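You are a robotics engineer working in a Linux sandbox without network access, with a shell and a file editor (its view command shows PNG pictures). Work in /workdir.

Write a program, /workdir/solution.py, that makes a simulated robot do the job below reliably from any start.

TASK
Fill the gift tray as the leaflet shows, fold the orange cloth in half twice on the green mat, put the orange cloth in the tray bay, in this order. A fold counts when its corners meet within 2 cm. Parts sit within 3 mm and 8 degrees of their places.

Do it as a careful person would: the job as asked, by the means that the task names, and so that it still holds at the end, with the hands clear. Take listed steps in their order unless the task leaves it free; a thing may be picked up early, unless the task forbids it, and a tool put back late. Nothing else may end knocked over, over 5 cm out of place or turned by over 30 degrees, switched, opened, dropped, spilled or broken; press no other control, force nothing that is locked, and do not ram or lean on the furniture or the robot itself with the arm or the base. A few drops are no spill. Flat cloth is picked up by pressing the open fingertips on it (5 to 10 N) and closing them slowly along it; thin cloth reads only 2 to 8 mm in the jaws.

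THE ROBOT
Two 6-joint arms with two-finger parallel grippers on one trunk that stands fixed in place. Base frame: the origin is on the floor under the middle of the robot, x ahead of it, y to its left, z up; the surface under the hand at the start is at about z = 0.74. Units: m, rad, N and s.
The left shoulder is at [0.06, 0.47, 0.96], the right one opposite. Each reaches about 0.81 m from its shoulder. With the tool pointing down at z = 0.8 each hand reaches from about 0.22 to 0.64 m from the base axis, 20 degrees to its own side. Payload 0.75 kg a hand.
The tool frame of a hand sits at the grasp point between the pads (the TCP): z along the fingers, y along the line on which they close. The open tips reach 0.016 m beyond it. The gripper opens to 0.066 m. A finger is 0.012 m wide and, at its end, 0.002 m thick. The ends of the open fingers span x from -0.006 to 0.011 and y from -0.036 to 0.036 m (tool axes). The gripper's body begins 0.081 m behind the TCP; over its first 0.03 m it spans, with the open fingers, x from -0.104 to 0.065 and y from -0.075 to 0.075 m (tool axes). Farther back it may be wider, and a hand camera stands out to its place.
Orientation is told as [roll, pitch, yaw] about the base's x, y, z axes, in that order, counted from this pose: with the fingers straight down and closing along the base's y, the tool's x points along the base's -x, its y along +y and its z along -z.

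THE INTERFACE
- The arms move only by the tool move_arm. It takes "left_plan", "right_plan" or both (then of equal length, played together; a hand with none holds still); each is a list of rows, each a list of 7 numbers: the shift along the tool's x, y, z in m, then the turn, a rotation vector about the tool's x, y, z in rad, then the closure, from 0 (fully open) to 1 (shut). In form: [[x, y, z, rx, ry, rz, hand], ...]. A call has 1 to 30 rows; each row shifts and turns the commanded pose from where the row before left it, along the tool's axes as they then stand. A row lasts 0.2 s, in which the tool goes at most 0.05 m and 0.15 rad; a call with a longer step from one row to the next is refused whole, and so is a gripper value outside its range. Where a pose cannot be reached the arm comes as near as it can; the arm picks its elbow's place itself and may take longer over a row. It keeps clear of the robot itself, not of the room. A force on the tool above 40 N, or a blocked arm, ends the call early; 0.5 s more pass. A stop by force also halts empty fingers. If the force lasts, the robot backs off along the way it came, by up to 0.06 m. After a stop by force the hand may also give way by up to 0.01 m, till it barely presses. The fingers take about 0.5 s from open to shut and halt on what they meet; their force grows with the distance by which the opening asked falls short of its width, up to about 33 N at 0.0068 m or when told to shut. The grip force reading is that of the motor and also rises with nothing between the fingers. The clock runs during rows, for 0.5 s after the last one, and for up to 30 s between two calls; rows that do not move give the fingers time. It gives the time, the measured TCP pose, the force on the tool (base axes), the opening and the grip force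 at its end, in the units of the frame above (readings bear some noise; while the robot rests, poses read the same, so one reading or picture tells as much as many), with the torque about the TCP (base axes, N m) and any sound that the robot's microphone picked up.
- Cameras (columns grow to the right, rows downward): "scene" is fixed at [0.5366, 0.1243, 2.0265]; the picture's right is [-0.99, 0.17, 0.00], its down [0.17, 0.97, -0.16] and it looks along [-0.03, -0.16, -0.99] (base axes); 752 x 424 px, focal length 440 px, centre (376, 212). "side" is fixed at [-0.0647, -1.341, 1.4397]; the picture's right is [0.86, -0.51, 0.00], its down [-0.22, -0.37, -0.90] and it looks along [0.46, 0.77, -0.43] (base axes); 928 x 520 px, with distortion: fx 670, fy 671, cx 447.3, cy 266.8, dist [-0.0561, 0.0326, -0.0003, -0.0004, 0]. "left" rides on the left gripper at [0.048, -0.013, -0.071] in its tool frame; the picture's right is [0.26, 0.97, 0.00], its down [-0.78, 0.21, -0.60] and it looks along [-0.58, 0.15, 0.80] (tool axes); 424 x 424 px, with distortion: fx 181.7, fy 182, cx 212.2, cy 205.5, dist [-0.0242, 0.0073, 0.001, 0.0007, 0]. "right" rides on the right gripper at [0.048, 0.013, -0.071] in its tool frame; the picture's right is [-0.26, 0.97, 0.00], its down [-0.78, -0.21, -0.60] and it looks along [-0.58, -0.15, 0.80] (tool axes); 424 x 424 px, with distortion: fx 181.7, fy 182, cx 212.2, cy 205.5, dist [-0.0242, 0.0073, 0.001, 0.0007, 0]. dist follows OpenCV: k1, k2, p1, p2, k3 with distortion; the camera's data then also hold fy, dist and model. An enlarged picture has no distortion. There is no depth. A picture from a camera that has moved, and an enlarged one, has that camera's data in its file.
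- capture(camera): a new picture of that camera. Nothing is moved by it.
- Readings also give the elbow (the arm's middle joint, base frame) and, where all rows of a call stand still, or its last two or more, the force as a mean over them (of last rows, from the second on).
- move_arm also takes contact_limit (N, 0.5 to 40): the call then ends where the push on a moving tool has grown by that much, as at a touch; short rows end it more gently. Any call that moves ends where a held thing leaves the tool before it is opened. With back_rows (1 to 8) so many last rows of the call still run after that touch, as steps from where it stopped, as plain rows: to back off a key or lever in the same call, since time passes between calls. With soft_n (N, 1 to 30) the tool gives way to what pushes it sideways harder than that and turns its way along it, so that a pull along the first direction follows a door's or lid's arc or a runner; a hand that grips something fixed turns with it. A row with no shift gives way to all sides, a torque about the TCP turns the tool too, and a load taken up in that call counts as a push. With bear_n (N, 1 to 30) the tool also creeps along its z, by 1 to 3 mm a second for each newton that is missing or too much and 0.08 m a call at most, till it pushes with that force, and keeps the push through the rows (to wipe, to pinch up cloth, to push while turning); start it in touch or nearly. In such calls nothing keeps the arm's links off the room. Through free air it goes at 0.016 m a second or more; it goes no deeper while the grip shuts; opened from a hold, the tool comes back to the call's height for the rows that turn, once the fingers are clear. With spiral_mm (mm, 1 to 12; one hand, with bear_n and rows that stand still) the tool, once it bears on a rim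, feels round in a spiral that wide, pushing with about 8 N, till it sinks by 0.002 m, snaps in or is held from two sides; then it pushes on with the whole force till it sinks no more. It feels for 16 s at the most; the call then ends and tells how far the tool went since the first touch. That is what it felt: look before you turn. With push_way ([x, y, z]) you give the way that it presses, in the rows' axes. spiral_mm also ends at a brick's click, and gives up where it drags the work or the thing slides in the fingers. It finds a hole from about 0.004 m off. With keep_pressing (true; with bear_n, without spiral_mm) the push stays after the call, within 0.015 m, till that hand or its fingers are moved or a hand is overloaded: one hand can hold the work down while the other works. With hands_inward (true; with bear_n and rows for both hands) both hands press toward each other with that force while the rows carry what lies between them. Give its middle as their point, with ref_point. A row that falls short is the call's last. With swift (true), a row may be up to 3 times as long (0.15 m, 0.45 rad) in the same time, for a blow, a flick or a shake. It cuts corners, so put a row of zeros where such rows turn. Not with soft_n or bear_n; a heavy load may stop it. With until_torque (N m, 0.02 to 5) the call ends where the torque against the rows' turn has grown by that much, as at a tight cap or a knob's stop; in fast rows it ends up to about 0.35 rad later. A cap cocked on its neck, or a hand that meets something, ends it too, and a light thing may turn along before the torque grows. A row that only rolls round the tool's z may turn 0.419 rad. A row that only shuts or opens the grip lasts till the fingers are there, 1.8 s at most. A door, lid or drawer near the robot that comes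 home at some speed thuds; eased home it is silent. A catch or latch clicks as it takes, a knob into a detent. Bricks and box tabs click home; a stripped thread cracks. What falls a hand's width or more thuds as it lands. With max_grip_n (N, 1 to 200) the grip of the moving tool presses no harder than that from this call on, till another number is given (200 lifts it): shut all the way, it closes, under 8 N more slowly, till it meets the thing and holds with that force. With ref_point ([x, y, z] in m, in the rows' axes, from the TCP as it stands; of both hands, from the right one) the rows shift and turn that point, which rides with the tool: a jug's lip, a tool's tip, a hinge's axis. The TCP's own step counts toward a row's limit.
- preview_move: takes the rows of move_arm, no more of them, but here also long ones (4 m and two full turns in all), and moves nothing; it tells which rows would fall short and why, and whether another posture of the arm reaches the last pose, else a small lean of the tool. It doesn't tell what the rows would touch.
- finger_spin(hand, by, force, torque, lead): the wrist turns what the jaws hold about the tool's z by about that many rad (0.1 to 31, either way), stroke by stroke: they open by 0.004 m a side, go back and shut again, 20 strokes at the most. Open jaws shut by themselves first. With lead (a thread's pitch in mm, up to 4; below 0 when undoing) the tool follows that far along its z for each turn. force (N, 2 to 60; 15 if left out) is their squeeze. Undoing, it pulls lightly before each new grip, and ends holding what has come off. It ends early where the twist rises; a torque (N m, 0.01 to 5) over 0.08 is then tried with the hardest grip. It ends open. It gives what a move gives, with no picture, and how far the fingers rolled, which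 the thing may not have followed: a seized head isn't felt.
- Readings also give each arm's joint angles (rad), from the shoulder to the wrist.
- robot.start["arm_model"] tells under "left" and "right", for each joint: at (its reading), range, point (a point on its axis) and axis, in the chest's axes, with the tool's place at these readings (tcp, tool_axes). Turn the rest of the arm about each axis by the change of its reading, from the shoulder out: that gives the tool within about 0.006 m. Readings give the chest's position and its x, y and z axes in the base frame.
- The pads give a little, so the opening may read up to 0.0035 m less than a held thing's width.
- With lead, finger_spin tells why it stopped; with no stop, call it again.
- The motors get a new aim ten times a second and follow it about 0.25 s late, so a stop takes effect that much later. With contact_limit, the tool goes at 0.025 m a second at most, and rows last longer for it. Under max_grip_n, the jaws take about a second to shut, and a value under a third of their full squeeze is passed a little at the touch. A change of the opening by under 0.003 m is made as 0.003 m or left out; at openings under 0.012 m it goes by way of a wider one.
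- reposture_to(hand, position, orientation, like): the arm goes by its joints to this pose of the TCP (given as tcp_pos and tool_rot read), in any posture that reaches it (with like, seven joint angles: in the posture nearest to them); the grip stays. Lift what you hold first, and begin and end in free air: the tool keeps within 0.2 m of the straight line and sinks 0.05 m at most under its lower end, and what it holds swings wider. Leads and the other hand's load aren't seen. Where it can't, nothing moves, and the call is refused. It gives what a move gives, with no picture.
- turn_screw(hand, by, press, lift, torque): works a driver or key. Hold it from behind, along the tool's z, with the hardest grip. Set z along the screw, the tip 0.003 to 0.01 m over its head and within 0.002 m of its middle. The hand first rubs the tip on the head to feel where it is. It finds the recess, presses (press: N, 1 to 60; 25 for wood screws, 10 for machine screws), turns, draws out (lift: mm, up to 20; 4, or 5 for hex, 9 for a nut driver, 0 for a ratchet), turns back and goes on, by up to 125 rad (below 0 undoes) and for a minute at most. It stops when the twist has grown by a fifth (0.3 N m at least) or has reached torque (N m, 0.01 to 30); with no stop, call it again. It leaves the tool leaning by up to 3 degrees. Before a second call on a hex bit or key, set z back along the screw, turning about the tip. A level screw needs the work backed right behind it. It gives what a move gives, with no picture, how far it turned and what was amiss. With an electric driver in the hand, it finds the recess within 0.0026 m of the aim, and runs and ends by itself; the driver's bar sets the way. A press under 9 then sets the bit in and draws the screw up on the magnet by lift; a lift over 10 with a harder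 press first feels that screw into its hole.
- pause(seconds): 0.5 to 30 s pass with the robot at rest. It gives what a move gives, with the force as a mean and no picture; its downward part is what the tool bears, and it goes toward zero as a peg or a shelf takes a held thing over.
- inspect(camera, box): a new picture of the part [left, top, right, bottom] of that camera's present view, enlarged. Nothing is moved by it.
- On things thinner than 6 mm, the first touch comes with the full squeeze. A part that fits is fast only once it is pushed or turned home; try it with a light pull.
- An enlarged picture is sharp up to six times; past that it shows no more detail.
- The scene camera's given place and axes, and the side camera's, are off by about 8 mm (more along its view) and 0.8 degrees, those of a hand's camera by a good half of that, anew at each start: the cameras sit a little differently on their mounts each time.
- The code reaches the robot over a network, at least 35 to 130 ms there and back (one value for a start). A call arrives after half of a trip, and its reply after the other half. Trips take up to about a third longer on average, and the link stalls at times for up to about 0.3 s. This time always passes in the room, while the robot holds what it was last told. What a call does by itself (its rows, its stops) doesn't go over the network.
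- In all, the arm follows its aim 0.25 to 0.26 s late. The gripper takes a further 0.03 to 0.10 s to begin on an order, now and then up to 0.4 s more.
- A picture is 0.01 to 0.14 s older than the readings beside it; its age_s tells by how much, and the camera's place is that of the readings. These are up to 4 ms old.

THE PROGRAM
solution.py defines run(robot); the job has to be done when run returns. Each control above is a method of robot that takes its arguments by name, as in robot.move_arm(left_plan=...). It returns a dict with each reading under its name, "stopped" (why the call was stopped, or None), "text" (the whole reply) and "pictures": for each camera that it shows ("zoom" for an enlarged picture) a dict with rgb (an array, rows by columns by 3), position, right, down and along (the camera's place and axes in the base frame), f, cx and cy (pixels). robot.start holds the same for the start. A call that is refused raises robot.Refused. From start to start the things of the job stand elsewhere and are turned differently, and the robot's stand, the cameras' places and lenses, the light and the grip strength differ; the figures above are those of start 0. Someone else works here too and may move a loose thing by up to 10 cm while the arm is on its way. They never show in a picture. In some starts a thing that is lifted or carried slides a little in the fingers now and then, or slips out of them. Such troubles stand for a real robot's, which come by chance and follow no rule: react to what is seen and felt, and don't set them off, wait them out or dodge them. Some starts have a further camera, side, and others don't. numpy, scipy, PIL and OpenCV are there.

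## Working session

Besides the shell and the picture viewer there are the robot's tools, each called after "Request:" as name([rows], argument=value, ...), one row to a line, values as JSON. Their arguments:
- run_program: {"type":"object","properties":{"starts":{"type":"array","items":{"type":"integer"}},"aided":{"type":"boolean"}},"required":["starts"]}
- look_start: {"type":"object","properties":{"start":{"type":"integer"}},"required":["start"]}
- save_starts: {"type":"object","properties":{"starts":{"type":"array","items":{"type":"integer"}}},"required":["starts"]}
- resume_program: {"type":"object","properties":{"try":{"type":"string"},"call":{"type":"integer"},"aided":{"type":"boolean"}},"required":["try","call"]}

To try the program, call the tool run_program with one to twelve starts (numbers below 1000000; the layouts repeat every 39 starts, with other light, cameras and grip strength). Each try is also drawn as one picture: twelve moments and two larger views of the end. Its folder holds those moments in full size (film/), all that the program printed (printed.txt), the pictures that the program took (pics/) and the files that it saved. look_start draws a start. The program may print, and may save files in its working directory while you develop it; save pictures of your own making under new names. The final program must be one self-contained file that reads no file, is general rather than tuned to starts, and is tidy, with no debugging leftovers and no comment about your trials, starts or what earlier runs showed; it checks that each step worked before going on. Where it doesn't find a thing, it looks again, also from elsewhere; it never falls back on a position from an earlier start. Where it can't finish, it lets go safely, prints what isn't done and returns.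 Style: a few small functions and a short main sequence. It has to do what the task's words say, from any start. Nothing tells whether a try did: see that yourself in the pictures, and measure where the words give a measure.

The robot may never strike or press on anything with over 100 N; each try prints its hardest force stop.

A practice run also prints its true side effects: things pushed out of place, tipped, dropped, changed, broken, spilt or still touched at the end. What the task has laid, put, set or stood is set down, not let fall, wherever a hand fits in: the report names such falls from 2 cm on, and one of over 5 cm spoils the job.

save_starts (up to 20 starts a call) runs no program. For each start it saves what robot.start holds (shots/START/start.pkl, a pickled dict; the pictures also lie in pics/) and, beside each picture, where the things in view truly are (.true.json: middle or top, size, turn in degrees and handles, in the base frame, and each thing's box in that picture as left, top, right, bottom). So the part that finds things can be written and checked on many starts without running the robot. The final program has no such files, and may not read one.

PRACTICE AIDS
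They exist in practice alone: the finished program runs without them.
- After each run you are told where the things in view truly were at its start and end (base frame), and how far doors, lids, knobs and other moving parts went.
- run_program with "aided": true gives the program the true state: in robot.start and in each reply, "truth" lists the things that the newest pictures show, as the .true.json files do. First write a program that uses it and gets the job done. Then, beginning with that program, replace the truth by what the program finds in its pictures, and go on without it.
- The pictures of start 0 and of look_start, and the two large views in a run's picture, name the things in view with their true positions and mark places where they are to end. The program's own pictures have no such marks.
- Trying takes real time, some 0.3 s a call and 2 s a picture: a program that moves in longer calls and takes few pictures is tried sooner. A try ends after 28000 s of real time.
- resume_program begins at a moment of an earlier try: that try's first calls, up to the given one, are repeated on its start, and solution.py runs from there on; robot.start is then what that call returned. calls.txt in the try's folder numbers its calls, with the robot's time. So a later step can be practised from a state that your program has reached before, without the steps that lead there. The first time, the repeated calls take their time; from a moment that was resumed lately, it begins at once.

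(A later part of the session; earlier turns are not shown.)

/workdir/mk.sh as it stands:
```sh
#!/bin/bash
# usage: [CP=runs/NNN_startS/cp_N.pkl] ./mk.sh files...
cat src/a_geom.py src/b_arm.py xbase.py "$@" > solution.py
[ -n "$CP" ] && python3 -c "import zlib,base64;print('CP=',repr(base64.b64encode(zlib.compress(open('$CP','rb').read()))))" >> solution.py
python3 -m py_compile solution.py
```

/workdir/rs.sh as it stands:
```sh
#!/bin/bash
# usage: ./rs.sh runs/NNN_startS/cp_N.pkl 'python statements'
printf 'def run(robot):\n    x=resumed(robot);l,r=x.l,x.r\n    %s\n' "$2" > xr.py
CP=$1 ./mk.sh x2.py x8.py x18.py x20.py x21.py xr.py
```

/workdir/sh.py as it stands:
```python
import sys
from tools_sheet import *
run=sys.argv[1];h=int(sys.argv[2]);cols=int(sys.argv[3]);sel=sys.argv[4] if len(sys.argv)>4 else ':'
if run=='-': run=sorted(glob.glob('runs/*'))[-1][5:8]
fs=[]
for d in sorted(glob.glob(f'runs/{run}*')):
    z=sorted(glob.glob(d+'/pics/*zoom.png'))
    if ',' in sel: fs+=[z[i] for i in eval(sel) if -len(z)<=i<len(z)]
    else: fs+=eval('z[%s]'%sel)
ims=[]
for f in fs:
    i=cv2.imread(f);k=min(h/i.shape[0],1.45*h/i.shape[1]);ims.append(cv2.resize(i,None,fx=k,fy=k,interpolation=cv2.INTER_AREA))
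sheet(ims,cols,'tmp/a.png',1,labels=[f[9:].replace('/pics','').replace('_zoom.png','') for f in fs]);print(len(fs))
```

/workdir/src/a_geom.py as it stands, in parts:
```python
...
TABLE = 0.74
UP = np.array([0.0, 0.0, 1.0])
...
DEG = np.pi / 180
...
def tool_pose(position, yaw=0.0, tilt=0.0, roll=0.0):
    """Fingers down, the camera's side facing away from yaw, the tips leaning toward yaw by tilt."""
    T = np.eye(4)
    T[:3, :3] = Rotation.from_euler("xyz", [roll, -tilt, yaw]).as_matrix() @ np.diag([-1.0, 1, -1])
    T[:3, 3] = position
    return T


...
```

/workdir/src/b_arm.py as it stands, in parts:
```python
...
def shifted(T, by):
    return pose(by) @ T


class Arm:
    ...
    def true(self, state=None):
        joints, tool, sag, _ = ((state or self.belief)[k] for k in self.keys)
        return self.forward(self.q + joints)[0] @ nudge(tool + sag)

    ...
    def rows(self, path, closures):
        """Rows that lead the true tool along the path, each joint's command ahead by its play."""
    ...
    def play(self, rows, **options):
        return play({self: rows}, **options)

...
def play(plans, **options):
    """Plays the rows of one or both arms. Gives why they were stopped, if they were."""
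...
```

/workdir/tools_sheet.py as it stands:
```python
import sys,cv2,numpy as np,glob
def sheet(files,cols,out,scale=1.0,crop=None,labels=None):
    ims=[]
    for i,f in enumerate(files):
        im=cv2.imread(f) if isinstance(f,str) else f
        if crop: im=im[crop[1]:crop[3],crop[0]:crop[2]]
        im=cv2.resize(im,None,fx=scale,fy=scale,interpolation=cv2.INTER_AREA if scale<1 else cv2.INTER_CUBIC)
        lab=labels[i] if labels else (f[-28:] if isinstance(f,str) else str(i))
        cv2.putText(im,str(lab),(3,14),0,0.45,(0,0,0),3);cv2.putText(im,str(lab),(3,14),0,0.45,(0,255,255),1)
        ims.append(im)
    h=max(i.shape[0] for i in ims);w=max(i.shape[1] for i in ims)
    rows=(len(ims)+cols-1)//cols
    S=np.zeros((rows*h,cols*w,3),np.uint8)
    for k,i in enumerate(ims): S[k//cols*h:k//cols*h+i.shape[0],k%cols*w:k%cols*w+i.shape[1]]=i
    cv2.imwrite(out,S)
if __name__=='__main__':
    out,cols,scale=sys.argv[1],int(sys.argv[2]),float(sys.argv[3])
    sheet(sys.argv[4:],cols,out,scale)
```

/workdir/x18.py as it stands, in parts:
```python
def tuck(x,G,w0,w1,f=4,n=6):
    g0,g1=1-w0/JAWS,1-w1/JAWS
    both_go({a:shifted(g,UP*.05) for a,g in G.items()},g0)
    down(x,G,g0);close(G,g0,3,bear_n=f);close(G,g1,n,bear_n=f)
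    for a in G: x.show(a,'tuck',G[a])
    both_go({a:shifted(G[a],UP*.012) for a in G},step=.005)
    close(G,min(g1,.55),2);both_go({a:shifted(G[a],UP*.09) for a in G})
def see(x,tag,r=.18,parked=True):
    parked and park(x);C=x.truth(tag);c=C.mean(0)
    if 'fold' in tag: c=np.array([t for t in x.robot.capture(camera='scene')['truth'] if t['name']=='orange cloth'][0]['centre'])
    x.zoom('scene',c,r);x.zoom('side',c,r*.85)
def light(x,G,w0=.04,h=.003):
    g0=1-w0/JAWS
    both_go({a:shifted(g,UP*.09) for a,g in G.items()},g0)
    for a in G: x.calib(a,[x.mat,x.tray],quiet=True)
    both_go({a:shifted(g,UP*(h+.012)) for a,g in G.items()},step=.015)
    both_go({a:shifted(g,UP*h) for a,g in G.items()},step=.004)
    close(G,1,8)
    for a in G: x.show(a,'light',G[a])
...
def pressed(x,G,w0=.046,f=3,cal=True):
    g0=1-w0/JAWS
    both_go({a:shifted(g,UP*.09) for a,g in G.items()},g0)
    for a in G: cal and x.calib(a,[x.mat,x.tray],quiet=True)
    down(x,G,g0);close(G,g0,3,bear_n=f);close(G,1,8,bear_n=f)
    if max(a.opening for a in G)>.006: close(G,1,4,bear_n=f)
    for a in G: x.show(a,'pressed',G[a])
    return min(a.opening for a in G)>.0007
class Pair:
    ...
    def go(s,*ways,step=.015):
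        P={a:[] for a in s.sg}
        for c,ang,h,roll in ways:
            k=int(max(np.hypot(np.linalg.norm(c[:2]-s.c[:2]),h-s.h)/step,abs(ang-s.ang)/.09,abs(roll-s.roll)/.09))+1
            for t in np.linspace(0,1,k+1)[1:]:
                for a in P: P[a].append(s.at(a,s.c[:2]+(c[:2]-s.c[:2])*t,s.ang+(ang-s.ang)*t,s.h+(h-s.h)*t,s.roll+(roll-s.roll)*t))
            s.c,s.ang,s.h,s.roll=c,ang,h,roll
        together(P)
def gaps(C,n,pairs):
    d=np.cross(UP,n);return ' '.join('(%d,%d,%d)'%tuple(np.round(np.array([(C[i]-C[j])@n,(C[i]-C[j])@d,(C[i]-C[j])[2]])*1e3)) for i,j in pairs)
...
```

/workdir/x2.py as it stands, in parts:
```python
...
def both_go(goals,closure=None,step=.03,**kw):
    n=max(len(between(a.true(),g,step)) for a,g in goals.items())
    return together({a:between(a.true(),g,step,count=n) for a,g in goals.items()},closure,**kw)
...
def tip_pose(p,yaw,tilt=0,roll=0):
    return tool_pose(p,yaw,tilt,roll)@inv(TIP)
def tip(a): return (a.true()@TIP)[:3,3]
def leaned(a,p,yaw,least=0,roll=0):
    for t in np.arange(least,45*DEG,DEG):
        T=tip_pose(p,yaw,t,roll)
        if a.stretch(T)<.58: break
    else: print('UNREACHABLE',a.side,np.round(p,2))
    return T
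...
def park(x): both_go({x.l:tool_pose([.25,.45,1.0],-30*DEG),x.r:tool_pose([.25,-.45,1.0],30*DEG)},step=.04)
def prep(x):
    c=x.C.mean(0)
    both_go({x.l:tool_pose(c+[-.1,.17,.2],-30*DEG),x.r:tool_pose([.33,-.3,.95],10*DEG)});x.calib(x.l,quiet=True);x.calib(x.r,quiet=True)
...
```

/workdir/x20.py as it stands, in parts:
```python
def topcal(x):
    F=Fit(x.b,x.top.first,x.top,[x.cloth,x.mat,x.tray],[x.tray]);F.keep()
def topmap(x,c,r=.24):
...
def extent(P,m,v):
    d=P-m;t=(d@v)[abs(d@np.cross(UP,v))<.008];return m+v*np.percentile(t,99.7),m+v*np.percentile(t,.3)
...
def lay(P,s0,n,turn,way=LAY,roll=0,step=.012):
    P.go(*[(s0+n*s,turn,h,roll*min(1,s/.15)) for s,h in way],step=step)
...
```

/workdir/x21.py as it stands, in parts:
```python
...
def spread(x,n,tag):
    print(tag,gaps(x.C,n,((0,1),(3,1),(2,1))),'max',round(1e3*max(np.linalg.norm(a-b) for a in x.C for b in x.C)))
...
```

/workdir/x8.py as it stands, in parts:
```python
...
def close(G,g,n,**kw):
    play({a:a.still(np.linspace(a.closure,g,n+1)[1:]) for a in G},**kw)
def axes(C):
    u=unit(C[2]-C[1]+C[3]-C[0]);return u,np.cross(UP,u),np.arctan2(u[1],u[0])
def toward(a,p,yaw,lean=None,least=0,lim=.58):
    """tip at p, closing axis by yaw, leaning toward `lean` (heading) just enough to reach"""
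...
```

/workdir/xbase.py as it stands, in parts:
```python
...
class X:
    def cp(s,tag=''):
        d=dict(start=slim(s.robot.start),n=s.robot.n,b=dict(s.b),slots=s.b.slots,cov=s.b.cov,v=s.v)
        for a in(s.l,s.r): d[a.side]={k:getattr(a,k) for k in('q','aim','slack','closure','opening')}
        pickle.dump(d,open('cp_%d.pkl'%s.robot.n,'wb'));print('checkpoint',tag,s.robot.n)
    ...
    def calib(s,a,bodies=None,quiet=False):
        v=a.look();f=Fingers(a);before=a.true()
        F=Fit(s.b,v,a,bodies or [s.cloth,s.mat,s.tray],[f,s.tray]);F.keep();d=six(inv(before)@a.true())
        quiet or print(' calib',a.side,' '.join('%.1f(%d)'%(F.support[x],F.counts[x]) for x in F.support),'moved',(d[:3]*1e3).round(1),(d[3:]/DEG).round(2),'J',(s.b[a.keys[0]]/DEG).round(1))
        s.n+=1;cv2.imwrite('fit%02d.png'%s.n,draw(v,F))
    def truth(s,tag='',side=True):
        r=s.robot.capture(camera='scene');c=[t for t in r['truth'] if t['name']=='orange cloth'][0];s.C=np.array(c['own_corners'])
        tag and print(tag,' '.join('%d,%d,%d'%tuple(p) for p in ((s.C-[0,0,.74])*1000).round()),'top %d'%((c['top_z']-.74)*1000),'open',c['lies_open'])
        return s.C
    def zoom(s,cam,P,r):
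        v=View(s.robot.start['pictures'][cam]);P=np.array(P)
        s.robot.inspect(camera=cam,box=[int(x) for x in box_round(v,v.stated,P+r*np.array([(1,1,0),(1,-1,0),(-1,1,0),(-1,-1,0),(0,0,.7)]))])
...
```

View /workdir/tmp/a.png

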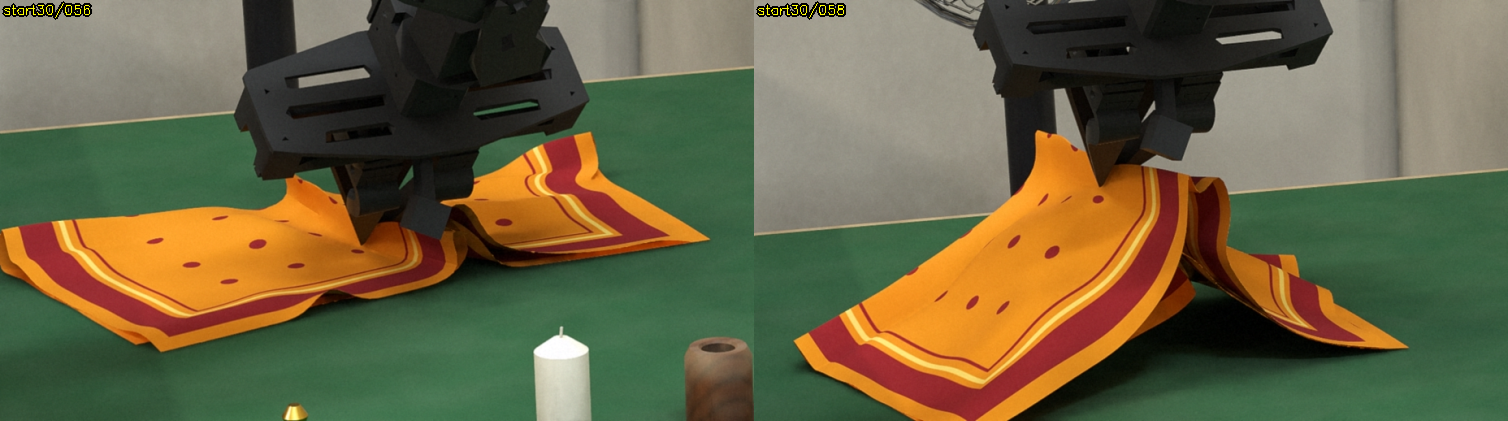

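```bash
cd /workdir && cat > x22.py <<'EOF'
XS,YS=.33,.09
def fold_1y(x,roll=0):
    l,r=x.l,x.r;topcal(x);C=x.truth('start');u,v,yaw=axes(C);c=C.mean(0);c[2]=TABLE
    g=leaned(l,c+v*.02,yaw-90*DEG);l.go(shifted(g,UP*.09));x.calib(l,quiet=True)
    tuck(x,{l:g},.05,.008);park(x);C=x.truth();C[:,2]=TABLE
    A,B=extent(topmap(x,c),C.mean(0),v)
    G={l:leaned(l,A-v*.022,yaw-90*DEG),r:leaned(r,B+v*.022,yaw+90*DEG)}
    pressed(x,G,.042,2)
    if min(a.opening for a in G)<.0007: return False
    P=Pair(x);ins=(A-tip(l))@v+(tip(r)-B)@v;P.half=(.34-ins)/2+.002
    turn=90*DEG;n=np.array([-1.,0,0]);s0=np.array([XS,YS,0])-n*.215
    P.go((P.c,P.ang,.19,0),(s0,turn,.19,0),step=.025)
    lay(P,s0,n,turn,roll=roll);x.v['ends']=[tip(l),tip(r)];x.cp('laid1');close(P.sg,.7,2);both_go({a:shifted(a.true(),UP*.08+n*.01) for a in P.sg});see(x,'fold1');print('FOLD1',gaps(x.C,n,((0,3),(1,2))));x.cp('fold1')
    return True
def flip(x,spin,H=.14,off=.006,w0=.036):
    l=x.l;A,B=(np.r_[p[:2],TABLE] for p in x.v['ends']);y0=90*DEG if spin else -90*DEG
    l.go(tool_pose(A+UP*.15,y0/2));G={l:tip_pose(A,y0)};light(x,G,w0,.002)
    if l.opening<.0007: return False
    B=B+[off,0,0];path=[]
    for t in np.linspace(0,1,41)[1:]:
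        p=A+(B-A)*(1-np.cos(t*np.pi))/2+UP*(.008+H*np.sin(t*np.pi))
        path.append(toward(l,p,y0-spin*np.pi*t))
    l.play(l.rows(path[:20],1));x.zoom('side',(A+B)/2+[.07,0,.03],.17);l.play(l.rows(path[20:],1));x.zoom('side',A*.25+B*.75+[.07,0,0],.13);x.cp('over')
    close([l],.7,2);l.go(shifted(l.true(),UP*.08));see(x,'flip fold',.14);x.cp('flipped')
    return True
def double(x,w0=.046,inset=.025,f=3,way=-1,roll=0):
    l,r=x.l,x.r;B=np.r_[x.v['ends'][1][:2],TABLE];e=np.array([0,1.,0])
    O,Z=extent(topmap(x,B+[.07,.07,0]),B+[.008,0,0],e);print('double spine',O.round(3),Z.round(3))
    G={l:leaned(l,O-e*inset,-90*DEG,24*DEG),r:leaned(r,B+[.004,0,0],90*DEG,24*DEG)}
    pressed(x,G,w0,f);x.zoom('side',(O+Z)/2+[.05,0,0],.12)
    if min(l.opening,r.opening)<.0007: print('EMPTY');return
    P=Pair(x,least=24*DEG);P.half+=.002;turn=90*DEG;n=np.array([way,0,0.]);s0=np.array([XS+.215 if way<0 else .28,0,0])
    P.go((P.c+[.06,0,0],P.ang,.1,0),(P.c+[.1,0,0],P.ang,.19,0),(s0,turn,.19,0),step=.025);C=x.truth('hung');x.zoom('side',s0+UP*.82,.13);x.cp('hung2')
    lay(P,s0,n,turn,roll=roll);x.v['ends2']=[tip(l),tip(r)];close(P.sg,.7,2);both_go({a:shifted(a.true(),UP*.08+n*.01) for a in P.sg});see(x,'fold2',.13);spread(x,n,'FOLD2');x.cp('fold2')
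EOF
cat > xr.py <<'EOF'
def run(robot):
    x=X(robot);prep(x)
    if fold_1y(x) and flip(x,x.id in(30,15)): double(x)
EOF
sed -i 's/x21.py xr.py/x21.py x22.py xr.py/' rs.sh; ./mk.sh x2.py x8.py x18.py x20.py x21.py x22.py xr.py
```

```text
(no output)
```

Request:
run_program(starts=[30,20], aided=true)

```text
start 30: the program ran to its end; ended at 125 s after 70 calls; force stops 0; side effects: none; picture: runs/039_start30/film.png
truly, at the start (base frame, m): incense stand middle [0.526, -0.207, 0.757], turned -169.0 degrees; blue powder jar middle [0.605, -0.418, 0.765], turned 145.0 degrees; brass bell middle [0.572, -0.301, 0.779], turned 139.0 degrees; green powder jar middle [0.358, -0.265, 0.765], turned -14.0 degrees; brass candlestick middle [0.279, -0.298, 0.763], turned -128.0 degrees; white candle middle [0.461, -0.225, 0.765], turned -2.0 degrees; stubby incense stick middle [0.427, -0.302, 0.758], turned 3.0 degrees; orange cloth middle [0.439, 0.009, 0.742], its own corners [[0.257, 0.16, 0.74], [0.282, -0.168, 0.74], [0.621, -0.144, 0.74], [0.596, 0.185, 0.74]], 100% lying open; green mat top [0.547, -0.18, 0.74], turned -90.0 degrees; tray bay top [0.365, -0.485, 0.745], turned -90.0 degrees; red-lined gift tray middle [0.396, -0.485, 0.752], turned -90.0 degrees; leaflet middle [0.768, -0.468, 0.873], turned -82.0 degrees
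truly, at the end (base frame, m): incense stand middle [0.526, -0.207, 0.757], turned -169.0 degrees; blue powder jar middle [0.605, -0.418, 0.765], turned 145.0 degrees; brass bell middle [0.572, -0.301, 0.779], turned 139.0 degrees; green powder jar middle [0.358, -0.265, 0.765], turned -14.0 degrees; brass candlestick middle [0.279, -0.298, 0.763], turned -128.0 degrees; white candle middle [0.461, -0.225, 0.765], turned -2.0 degrees; stubby incense stick middle [0.427, -0.302, 0.758], turned 3.0 degrees; orange cloth middle [0.362, 0.007, 0.746], its own corners [[0.444, -0.01, 0.742], [0.445, -0.028, 0.74], [0.446, -0.051, 0.74], [0.424, -0.013, 0.743]], 16% lying open; green mat top [0.547, -0.18, 0.74], turned -90.0 degrees; tray bay top [0.365, -0.485, 0.745], turned -90.0 degrees; floor fan vanes middle [0.447, 0.684, 0.99], turned to 0.0 degrees (shut 0.0, open 180.0); red-lined gift tray middle [0.396, -0.485, 0.752], turned -90.0 degrees
truly, parts that move: floor fan vanes turns from 0 (shut) to 180 (open) degrees: 0 at the start, 0 to 0 on the way, 0 at the end
start 257,160,0 282,-168,0 621,-144,0 596,185,0 top 17 open 1.0
tuck l t=14 miss [ 1.  -0.3  0.4] [-0.5 -0.3 -0.3] Fz 8.6 w 0.0078 0.1 
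pressed l t=40 miss [-0.4  1.5 -0. ] [ 0.2 -0.4  0.1] Fz 4.9 w 0.0015 33.2 
pressed r t=40 miss [ 0.2  1.2 -1. ] [ 0.3 -0.2  0.2] Fz 8.4 w 0.0018 32.7 
checkpoint laid1 26
fold1 468,249,0 457,-83,0 465,-87,1 469,246,7 top 21 open 0.44
FOLD1 (1,-3,-7) (8,-4,-1)
checkpoint fold1 33
light l t=78 miss [-2.3  1.7  0.4] [-0.5  0.3 -0.4] Fz 3.3 w 0.0018 16.4 
checkpoint over 43
flip fold 448,5,13 459,-42,0 466,-48,1 437,-13,10 top 37 open 0.2
checkpoint flipped 50
double spine [0.339 0.069 0.74 ] [ 0.339 -0.082  0.74 ]
pressed l t=108 miss [ 4.2 -0.9  3.6] [-0.7 -0.5 -0.2] Fz 6.1 w 0.0018 33.1 
pressed r t=108 miss [4.4 2.3 1.4] [ 0.4 -0.5 -0.1] Fz 7.5 w 0.0018 33.5 
hung 603,-6,91 579,-32,68 584,-54,72 593,-11,103 top 198 open 0.1
checkpoint hung2 62
fold2 444,-10,2 445,-28,0 446,-51,0 424,-13,3 top 35 open 0.16
FOLD2 (1,-18,2) (21,-15,3) (-1,23,0) max 44
checkpoint fold2 70

start 20: the program ran to its end; ended at 110 s after 70 calls; force stops 0; side effects: none; picture: runs/039_start20/film.png
truly, at the start (base frame, m): incense stand middle [0.441, -0.216, 0.757], turned 123.0 degrees; blue powder jar middle [0.556, -0.294, 0.765], turned 106.0 degrees; brass bell middle [0.447, -0.288, 0.779], turned -110.0 degrees; green powder jar middle [0.585, -0.22, 0.765], turned -39.0 degrees; brass candlestick middle [0.362, -0.216, 0.763], turned 79.0 degrees; white candle middle [0.36, -0.303, 0.765], turned -97.0 degrees; stubby incense stick middle [0.3, -0.198, 0.758], turned -62.0 degrees; orange cloth middle [0.436, 0.045, 0.742], its own corners [[0.227, 0.156, 0.74], [0.318, -0.161, 0.74], [0.645, -0.068, 0.74], [0.554, 0.25, 0.74]], 100% lying open; green mat top [0.547, -0.18, 0.74], turned -90.0 degrees; tray bay top [0.365, -0.485, 0.745], turned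 -90.0 degrees; red-lined gift tray middle [0.396, -0.485, 0.752], turned -90.0 degrees
truly, at the end (base frame, m): incense stand middle [0.441, -0.216, 0.757], turned 123.0 degrees; blue powder jar middle [0.556, -0.294, 0.765], turned 106.0 degrees; brass bell middle [0.447, -0.288, 0.779], turned -110.0 degrees; green powder jar middle [0.585, -0.22, 0.765], turned -39.0 degrees; brass candlestick middle [0.362, -0.216, 0.763], turned 79.0 degrees; white candle middle [0.36, -0.303, 0.765], turned -97.0 degrees; stubby incense stick middle [0.3, -0.198, 0.758], turned -62.0 degrees; orange cloth middle [0.384, 0.01, 0.75], its own corners [[0.378, 0.046, 0.76], [0.459, 0.067, 0.757], [0.489, 0.003, 0.754], [0.418, -0.004, 0.766]], 19% lying open; green mat top [0.547, -0.18, 0.74], turned -90.0 degrees; tray bay top [0.365, -0.485, 0.745], turned -90.0 degrees; floor fan vanes middle [0.447, 0.684, 0.99], turned to 0.0 degrees (shut 0.0, open 180.0); red-lined gift tray middle [0.396, -0.485, 0.752], turned -90.0 degrees
truly, parts that move: floor fan vanes turns from 0 (shut) to 180 (open) degrees: 0 at the start, 0 to 0 on the way, 0 at the end
start 227,156,0 318,-161,0 645,-68,0 554,250,0 top 17 open 1.0
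tuck l t=14 miss [ 4.8 -1.8  0.2] [-0.6 -1.1  0.2] Fz 7.4 w 0.0082 0.0 
pressed l t=38 miss [ 1.5 -0.5 -0.1] [ 0.  -0.5 -0. ] Fz 6.5 w 0.0016 24.0 
pressed r t=38 miss [1.1 0.1 1. ] [ 0.1 -0.1  0.1] Fz 6.0 w 0.0016 24.3 
checkpoint laid1 26
fold1 458,251,0 458,-75,0 466,-82,1 463,249,7 top 23 open 0.43
FOLD1 (5,-2,-7) (8,-7,-1)
checkpoint fold1 33
light l t=64 miss [0.6 1.2 0.1] [-0.3  0.2  0.8] Fz 2.1 w 0.0018 23.9 
checkpoint over 43
flip fold 382,27,23 454,-71,0 462,-80,1 423,-15,45 top 49 open 0.18
checkpoint flipped 50
double spine [0.342 0.044 0.74 ] [ 0.342 -0.096  0.74 ]
pressed l t=94 miss [27.2 15.6  0.8] [-1.6  0.3 -3.2] Fz 10.1 w 0.0016 24.5 
pressed r t=94 miss [ 25.5 -11.6   5.2] [ 1.7 -0.6  3.1] Fz 5.8 w 0.0016 23.9 
hung 567,48,149 569,74,50 561,34,15 588,9,106 top 192 open 0.12
checkpoint hung2 62
fold2 378,46,20 459,67,17 489,3,14 418,-4,26 top 42 open 0.19
FOLD2 (81,21,3) (41,71,9) (-30,64,-3) max 119
checkpoint fold2 70
```

```bash
cd /workdir && python3 sh.py - 300 4 "(-9,-8,-7,-6,-4,-3,-2,-1)"
```

```text
16
```

View /workdir/tmp/a.png

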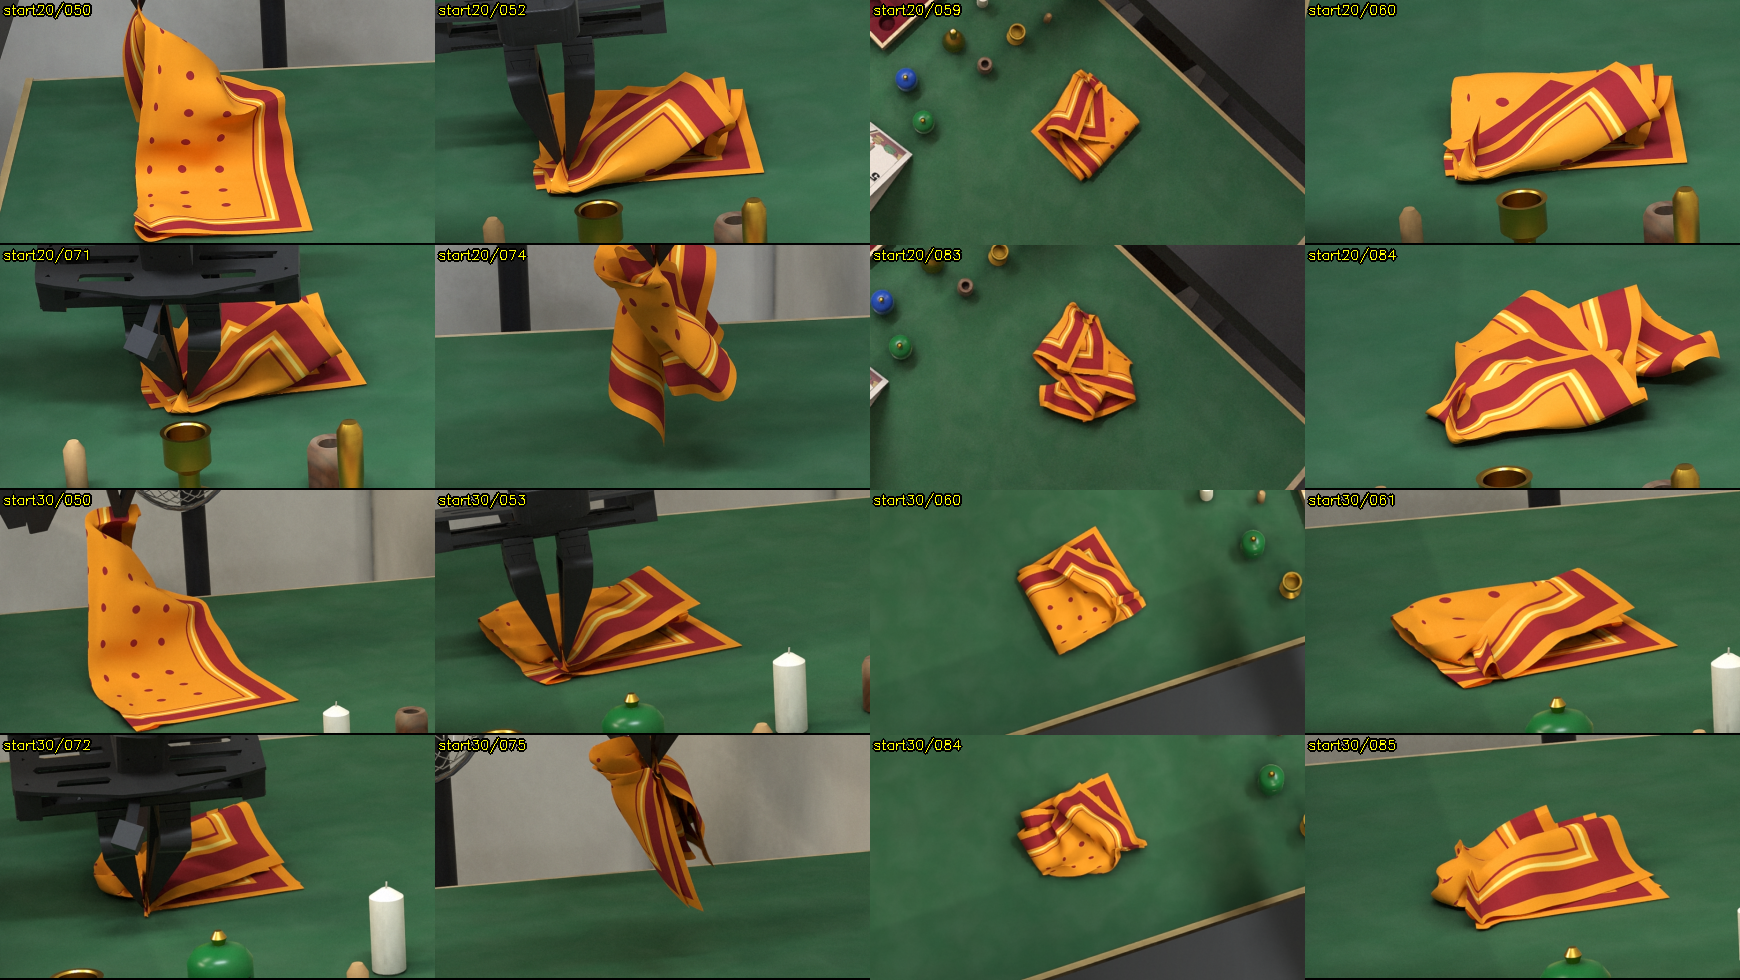

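```bash
cd /workdir && python3 sh.py 039_start30 420 3 "(-10,-9,-7,-6,-4,-3)"
```

```text
6
```

View /workdir/tmp/a.png

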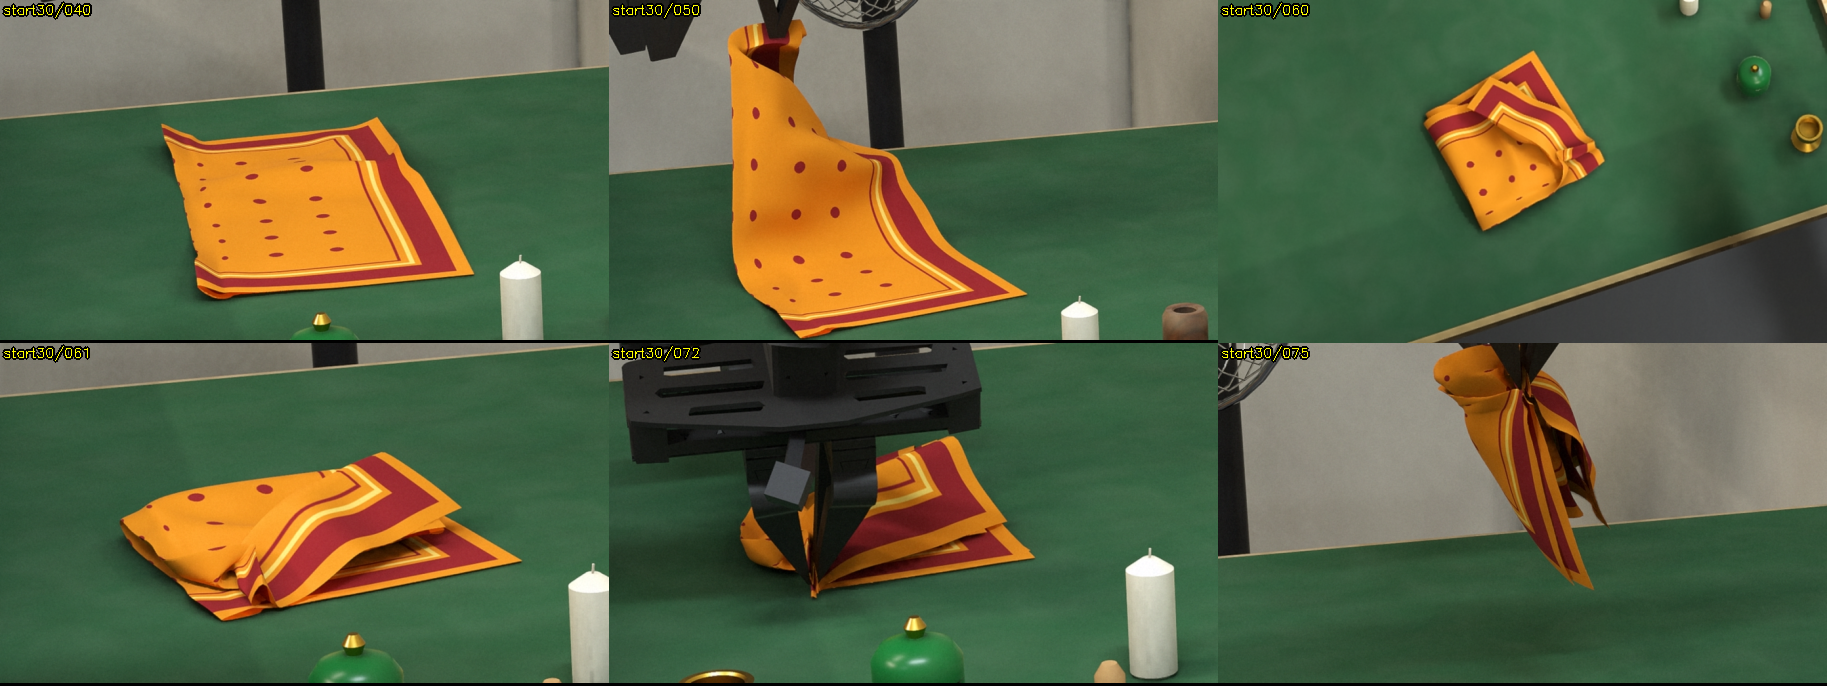

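```bash
cd /workdir && cat >> x22.py <<'EOF'
def swing(x,H=.04,w0=.036,end=180,shrink=0,pics=(.25,.5,.75),lead=0,pin=False):
    l,r=x.l,x.r;A,B=(np.r_[p[:2],TABLE] for p in x.v['ends']);y0=90*DEG
    l.go(tool_pose(A+UP*.15,y0/2));G={l:tip_pose(A,y0)};light(x,G,w0,.002)
    if l.opening<.0007: return False
    O=(A+B)/2;R=np.linalg.norm(A-B)/2;path=[];N=48
    for t in np.linspace(0,1,N+1)[1:]:
        a=t*end*DEG;h=.008+(H-.008)*min(1,t/.1,(1-t)/.1);rr=np.sqrt((R-shrink*np.sin(t*np.pi))**2-(h-.008)**2)
        path.append(toward(l,O+rr*np.array([np.sin(a),np.cos(a),0])+UP*h,y0-a-lead*np.sin(t*np.pi)))
    k0=0
    for k in [int(N*p) for p in pics]+[N]:
        l.play(l.rows(path[k0:k],1));k0=k;x.truth('swing %d'%k);x.zoom('side',O+[.08,-.02,.02],.16)
    x.cp('over');close([l],.7,2);l.go(shifted(l.true(),UP*.08));see(x,'flip fold',.14);spread(x,np.array([0,-1.,0]),'FOLD2');x.cp('flipped')
    return True
EOF
./rs.sh runs/039_start30/cp_33.pkl 'swing(x)'
```

```text
(no output)
```

Request:
resume_program(try="039_start30", call=33, aided=true)

```text
start 30: the program ran to its end; ended at 90 s after 25 calls; force stops 0; side effects: none; picture: runs/040_start30/film.png
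truly, at the start (base frame, m): incense stand middle [0.526, -0.207, 0.757], turned -169.0 degrees; blue powder jar middle [0.605, -0.418, 0.765], turned 145.0 degrees; brass bell middle [0.572, -0.301, 0.779], turned 139.0 degrees; green powder jar middle [0.358, -0.265, 0.765], turned -14.0 degrees; brass candlestick middle [0.279, -0.298, 0.763], turned -128.0 degrees; white candle middle [0.461, -0.225, 0.765], turned -2.0 degrees; stubby incense stick middle [0.427, -0.302, 0.758], turned 3.0 degrees; orange cloth middle [0.439, 0.009, 0.742], its own corners [[0.257, 0.16, 0.74], [0.282, -0.168, 0.74], [0.621, -0.144, 0.74], [0.596, 0.185, 0.74]], 100% lying open; green mat top [0.547, -0.18, 0.74], turned -90.0 degrees; tray bay top [0.365, -0.485, 0.745], turned -90.0 degrees; red-lined gift tray middle [0.396, -0.485, 0.752], turned -90.0 degrees; leaflet middle [0.768, -0.468, 0.873], turned -82.0 degrees
truly, at the end (base frame, m): incense stand middle [0.526, -0.207, 0.757], turned -169.0 degrees; blue powder jar middle [0.605, -0.418, 0.765], turned 145.0 degrees; brass bell middle [0.572, -0.301, 0.779], turned 139.0 degrees; green powder jar middle [0.358, -0.265, 0.765], turned -14.0 degrees; brass candlestick middle [0.279, -0.298, 0.763], turned -128.0 degrees; white candle middle [0.461, -0.225, 0.765], turned -2.0 degrees; stubby incense stick middle [0.427, -0.302, 0.758], turned 3.0 degrees; orange cloth middle [0.386, 0.001, 0.745], its own corners [[0.462, -0.075, 0.741], [0.455, -0.08, 0.74], [0.457, -0.091, 0.741], [0.458, -0.06, 0.741]], 23% lying open; green mat top [0.547, -0.18, 0.74], turned -90.0 degrees; tray bay top [0.365, -0.485, 0.745], turned -90.0 degrees; floor fan vanes middle [0.447, 0.684, 0.99], turned to 0.0 degrees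 (shut 0.0, open 180.0); red-lined gift tray middle [0.396, -0.485, 0.752], turned -90.0 degrees
truly, parts that move: floor fan vanes turns from 0 (shut) to 180 (open) degrees: 0 at the start, 0 to 0 on the way, 0 at the end
light l t=69 miss [-1.6  1.7  0.2] [-0.1  0.1 -0.1] Fz 3.9 w 0.0018 33.4 
swing 12 463,254,0 457,-78,0 466,-82,1 457,251,8 top 56 open 0.36
swing 24 511,204,20 457,-78,0 464,-85,1 502,197,19 top 53 open 0.34
swing 36 534,53,1 457,-79,0 462,-87,1 526,56,0 top 52 open 0.29
swing 48 462,-74,1 455,-80,0 457,-92,1 458,-58,1 top 32 open 0.23
checkpoint over 51
flip fold 462,-75,1 455,-80,0 457,-91,1 458,-60,1 top 28 open 0.23
FOLD2 (-5,7,1) (-20,3,1) (11,2,1) max 31
checkpoint flipped 58
```

```bash
cd /workdir && python3 sh.py - 330 3 "-6:"
```

```text
6
```

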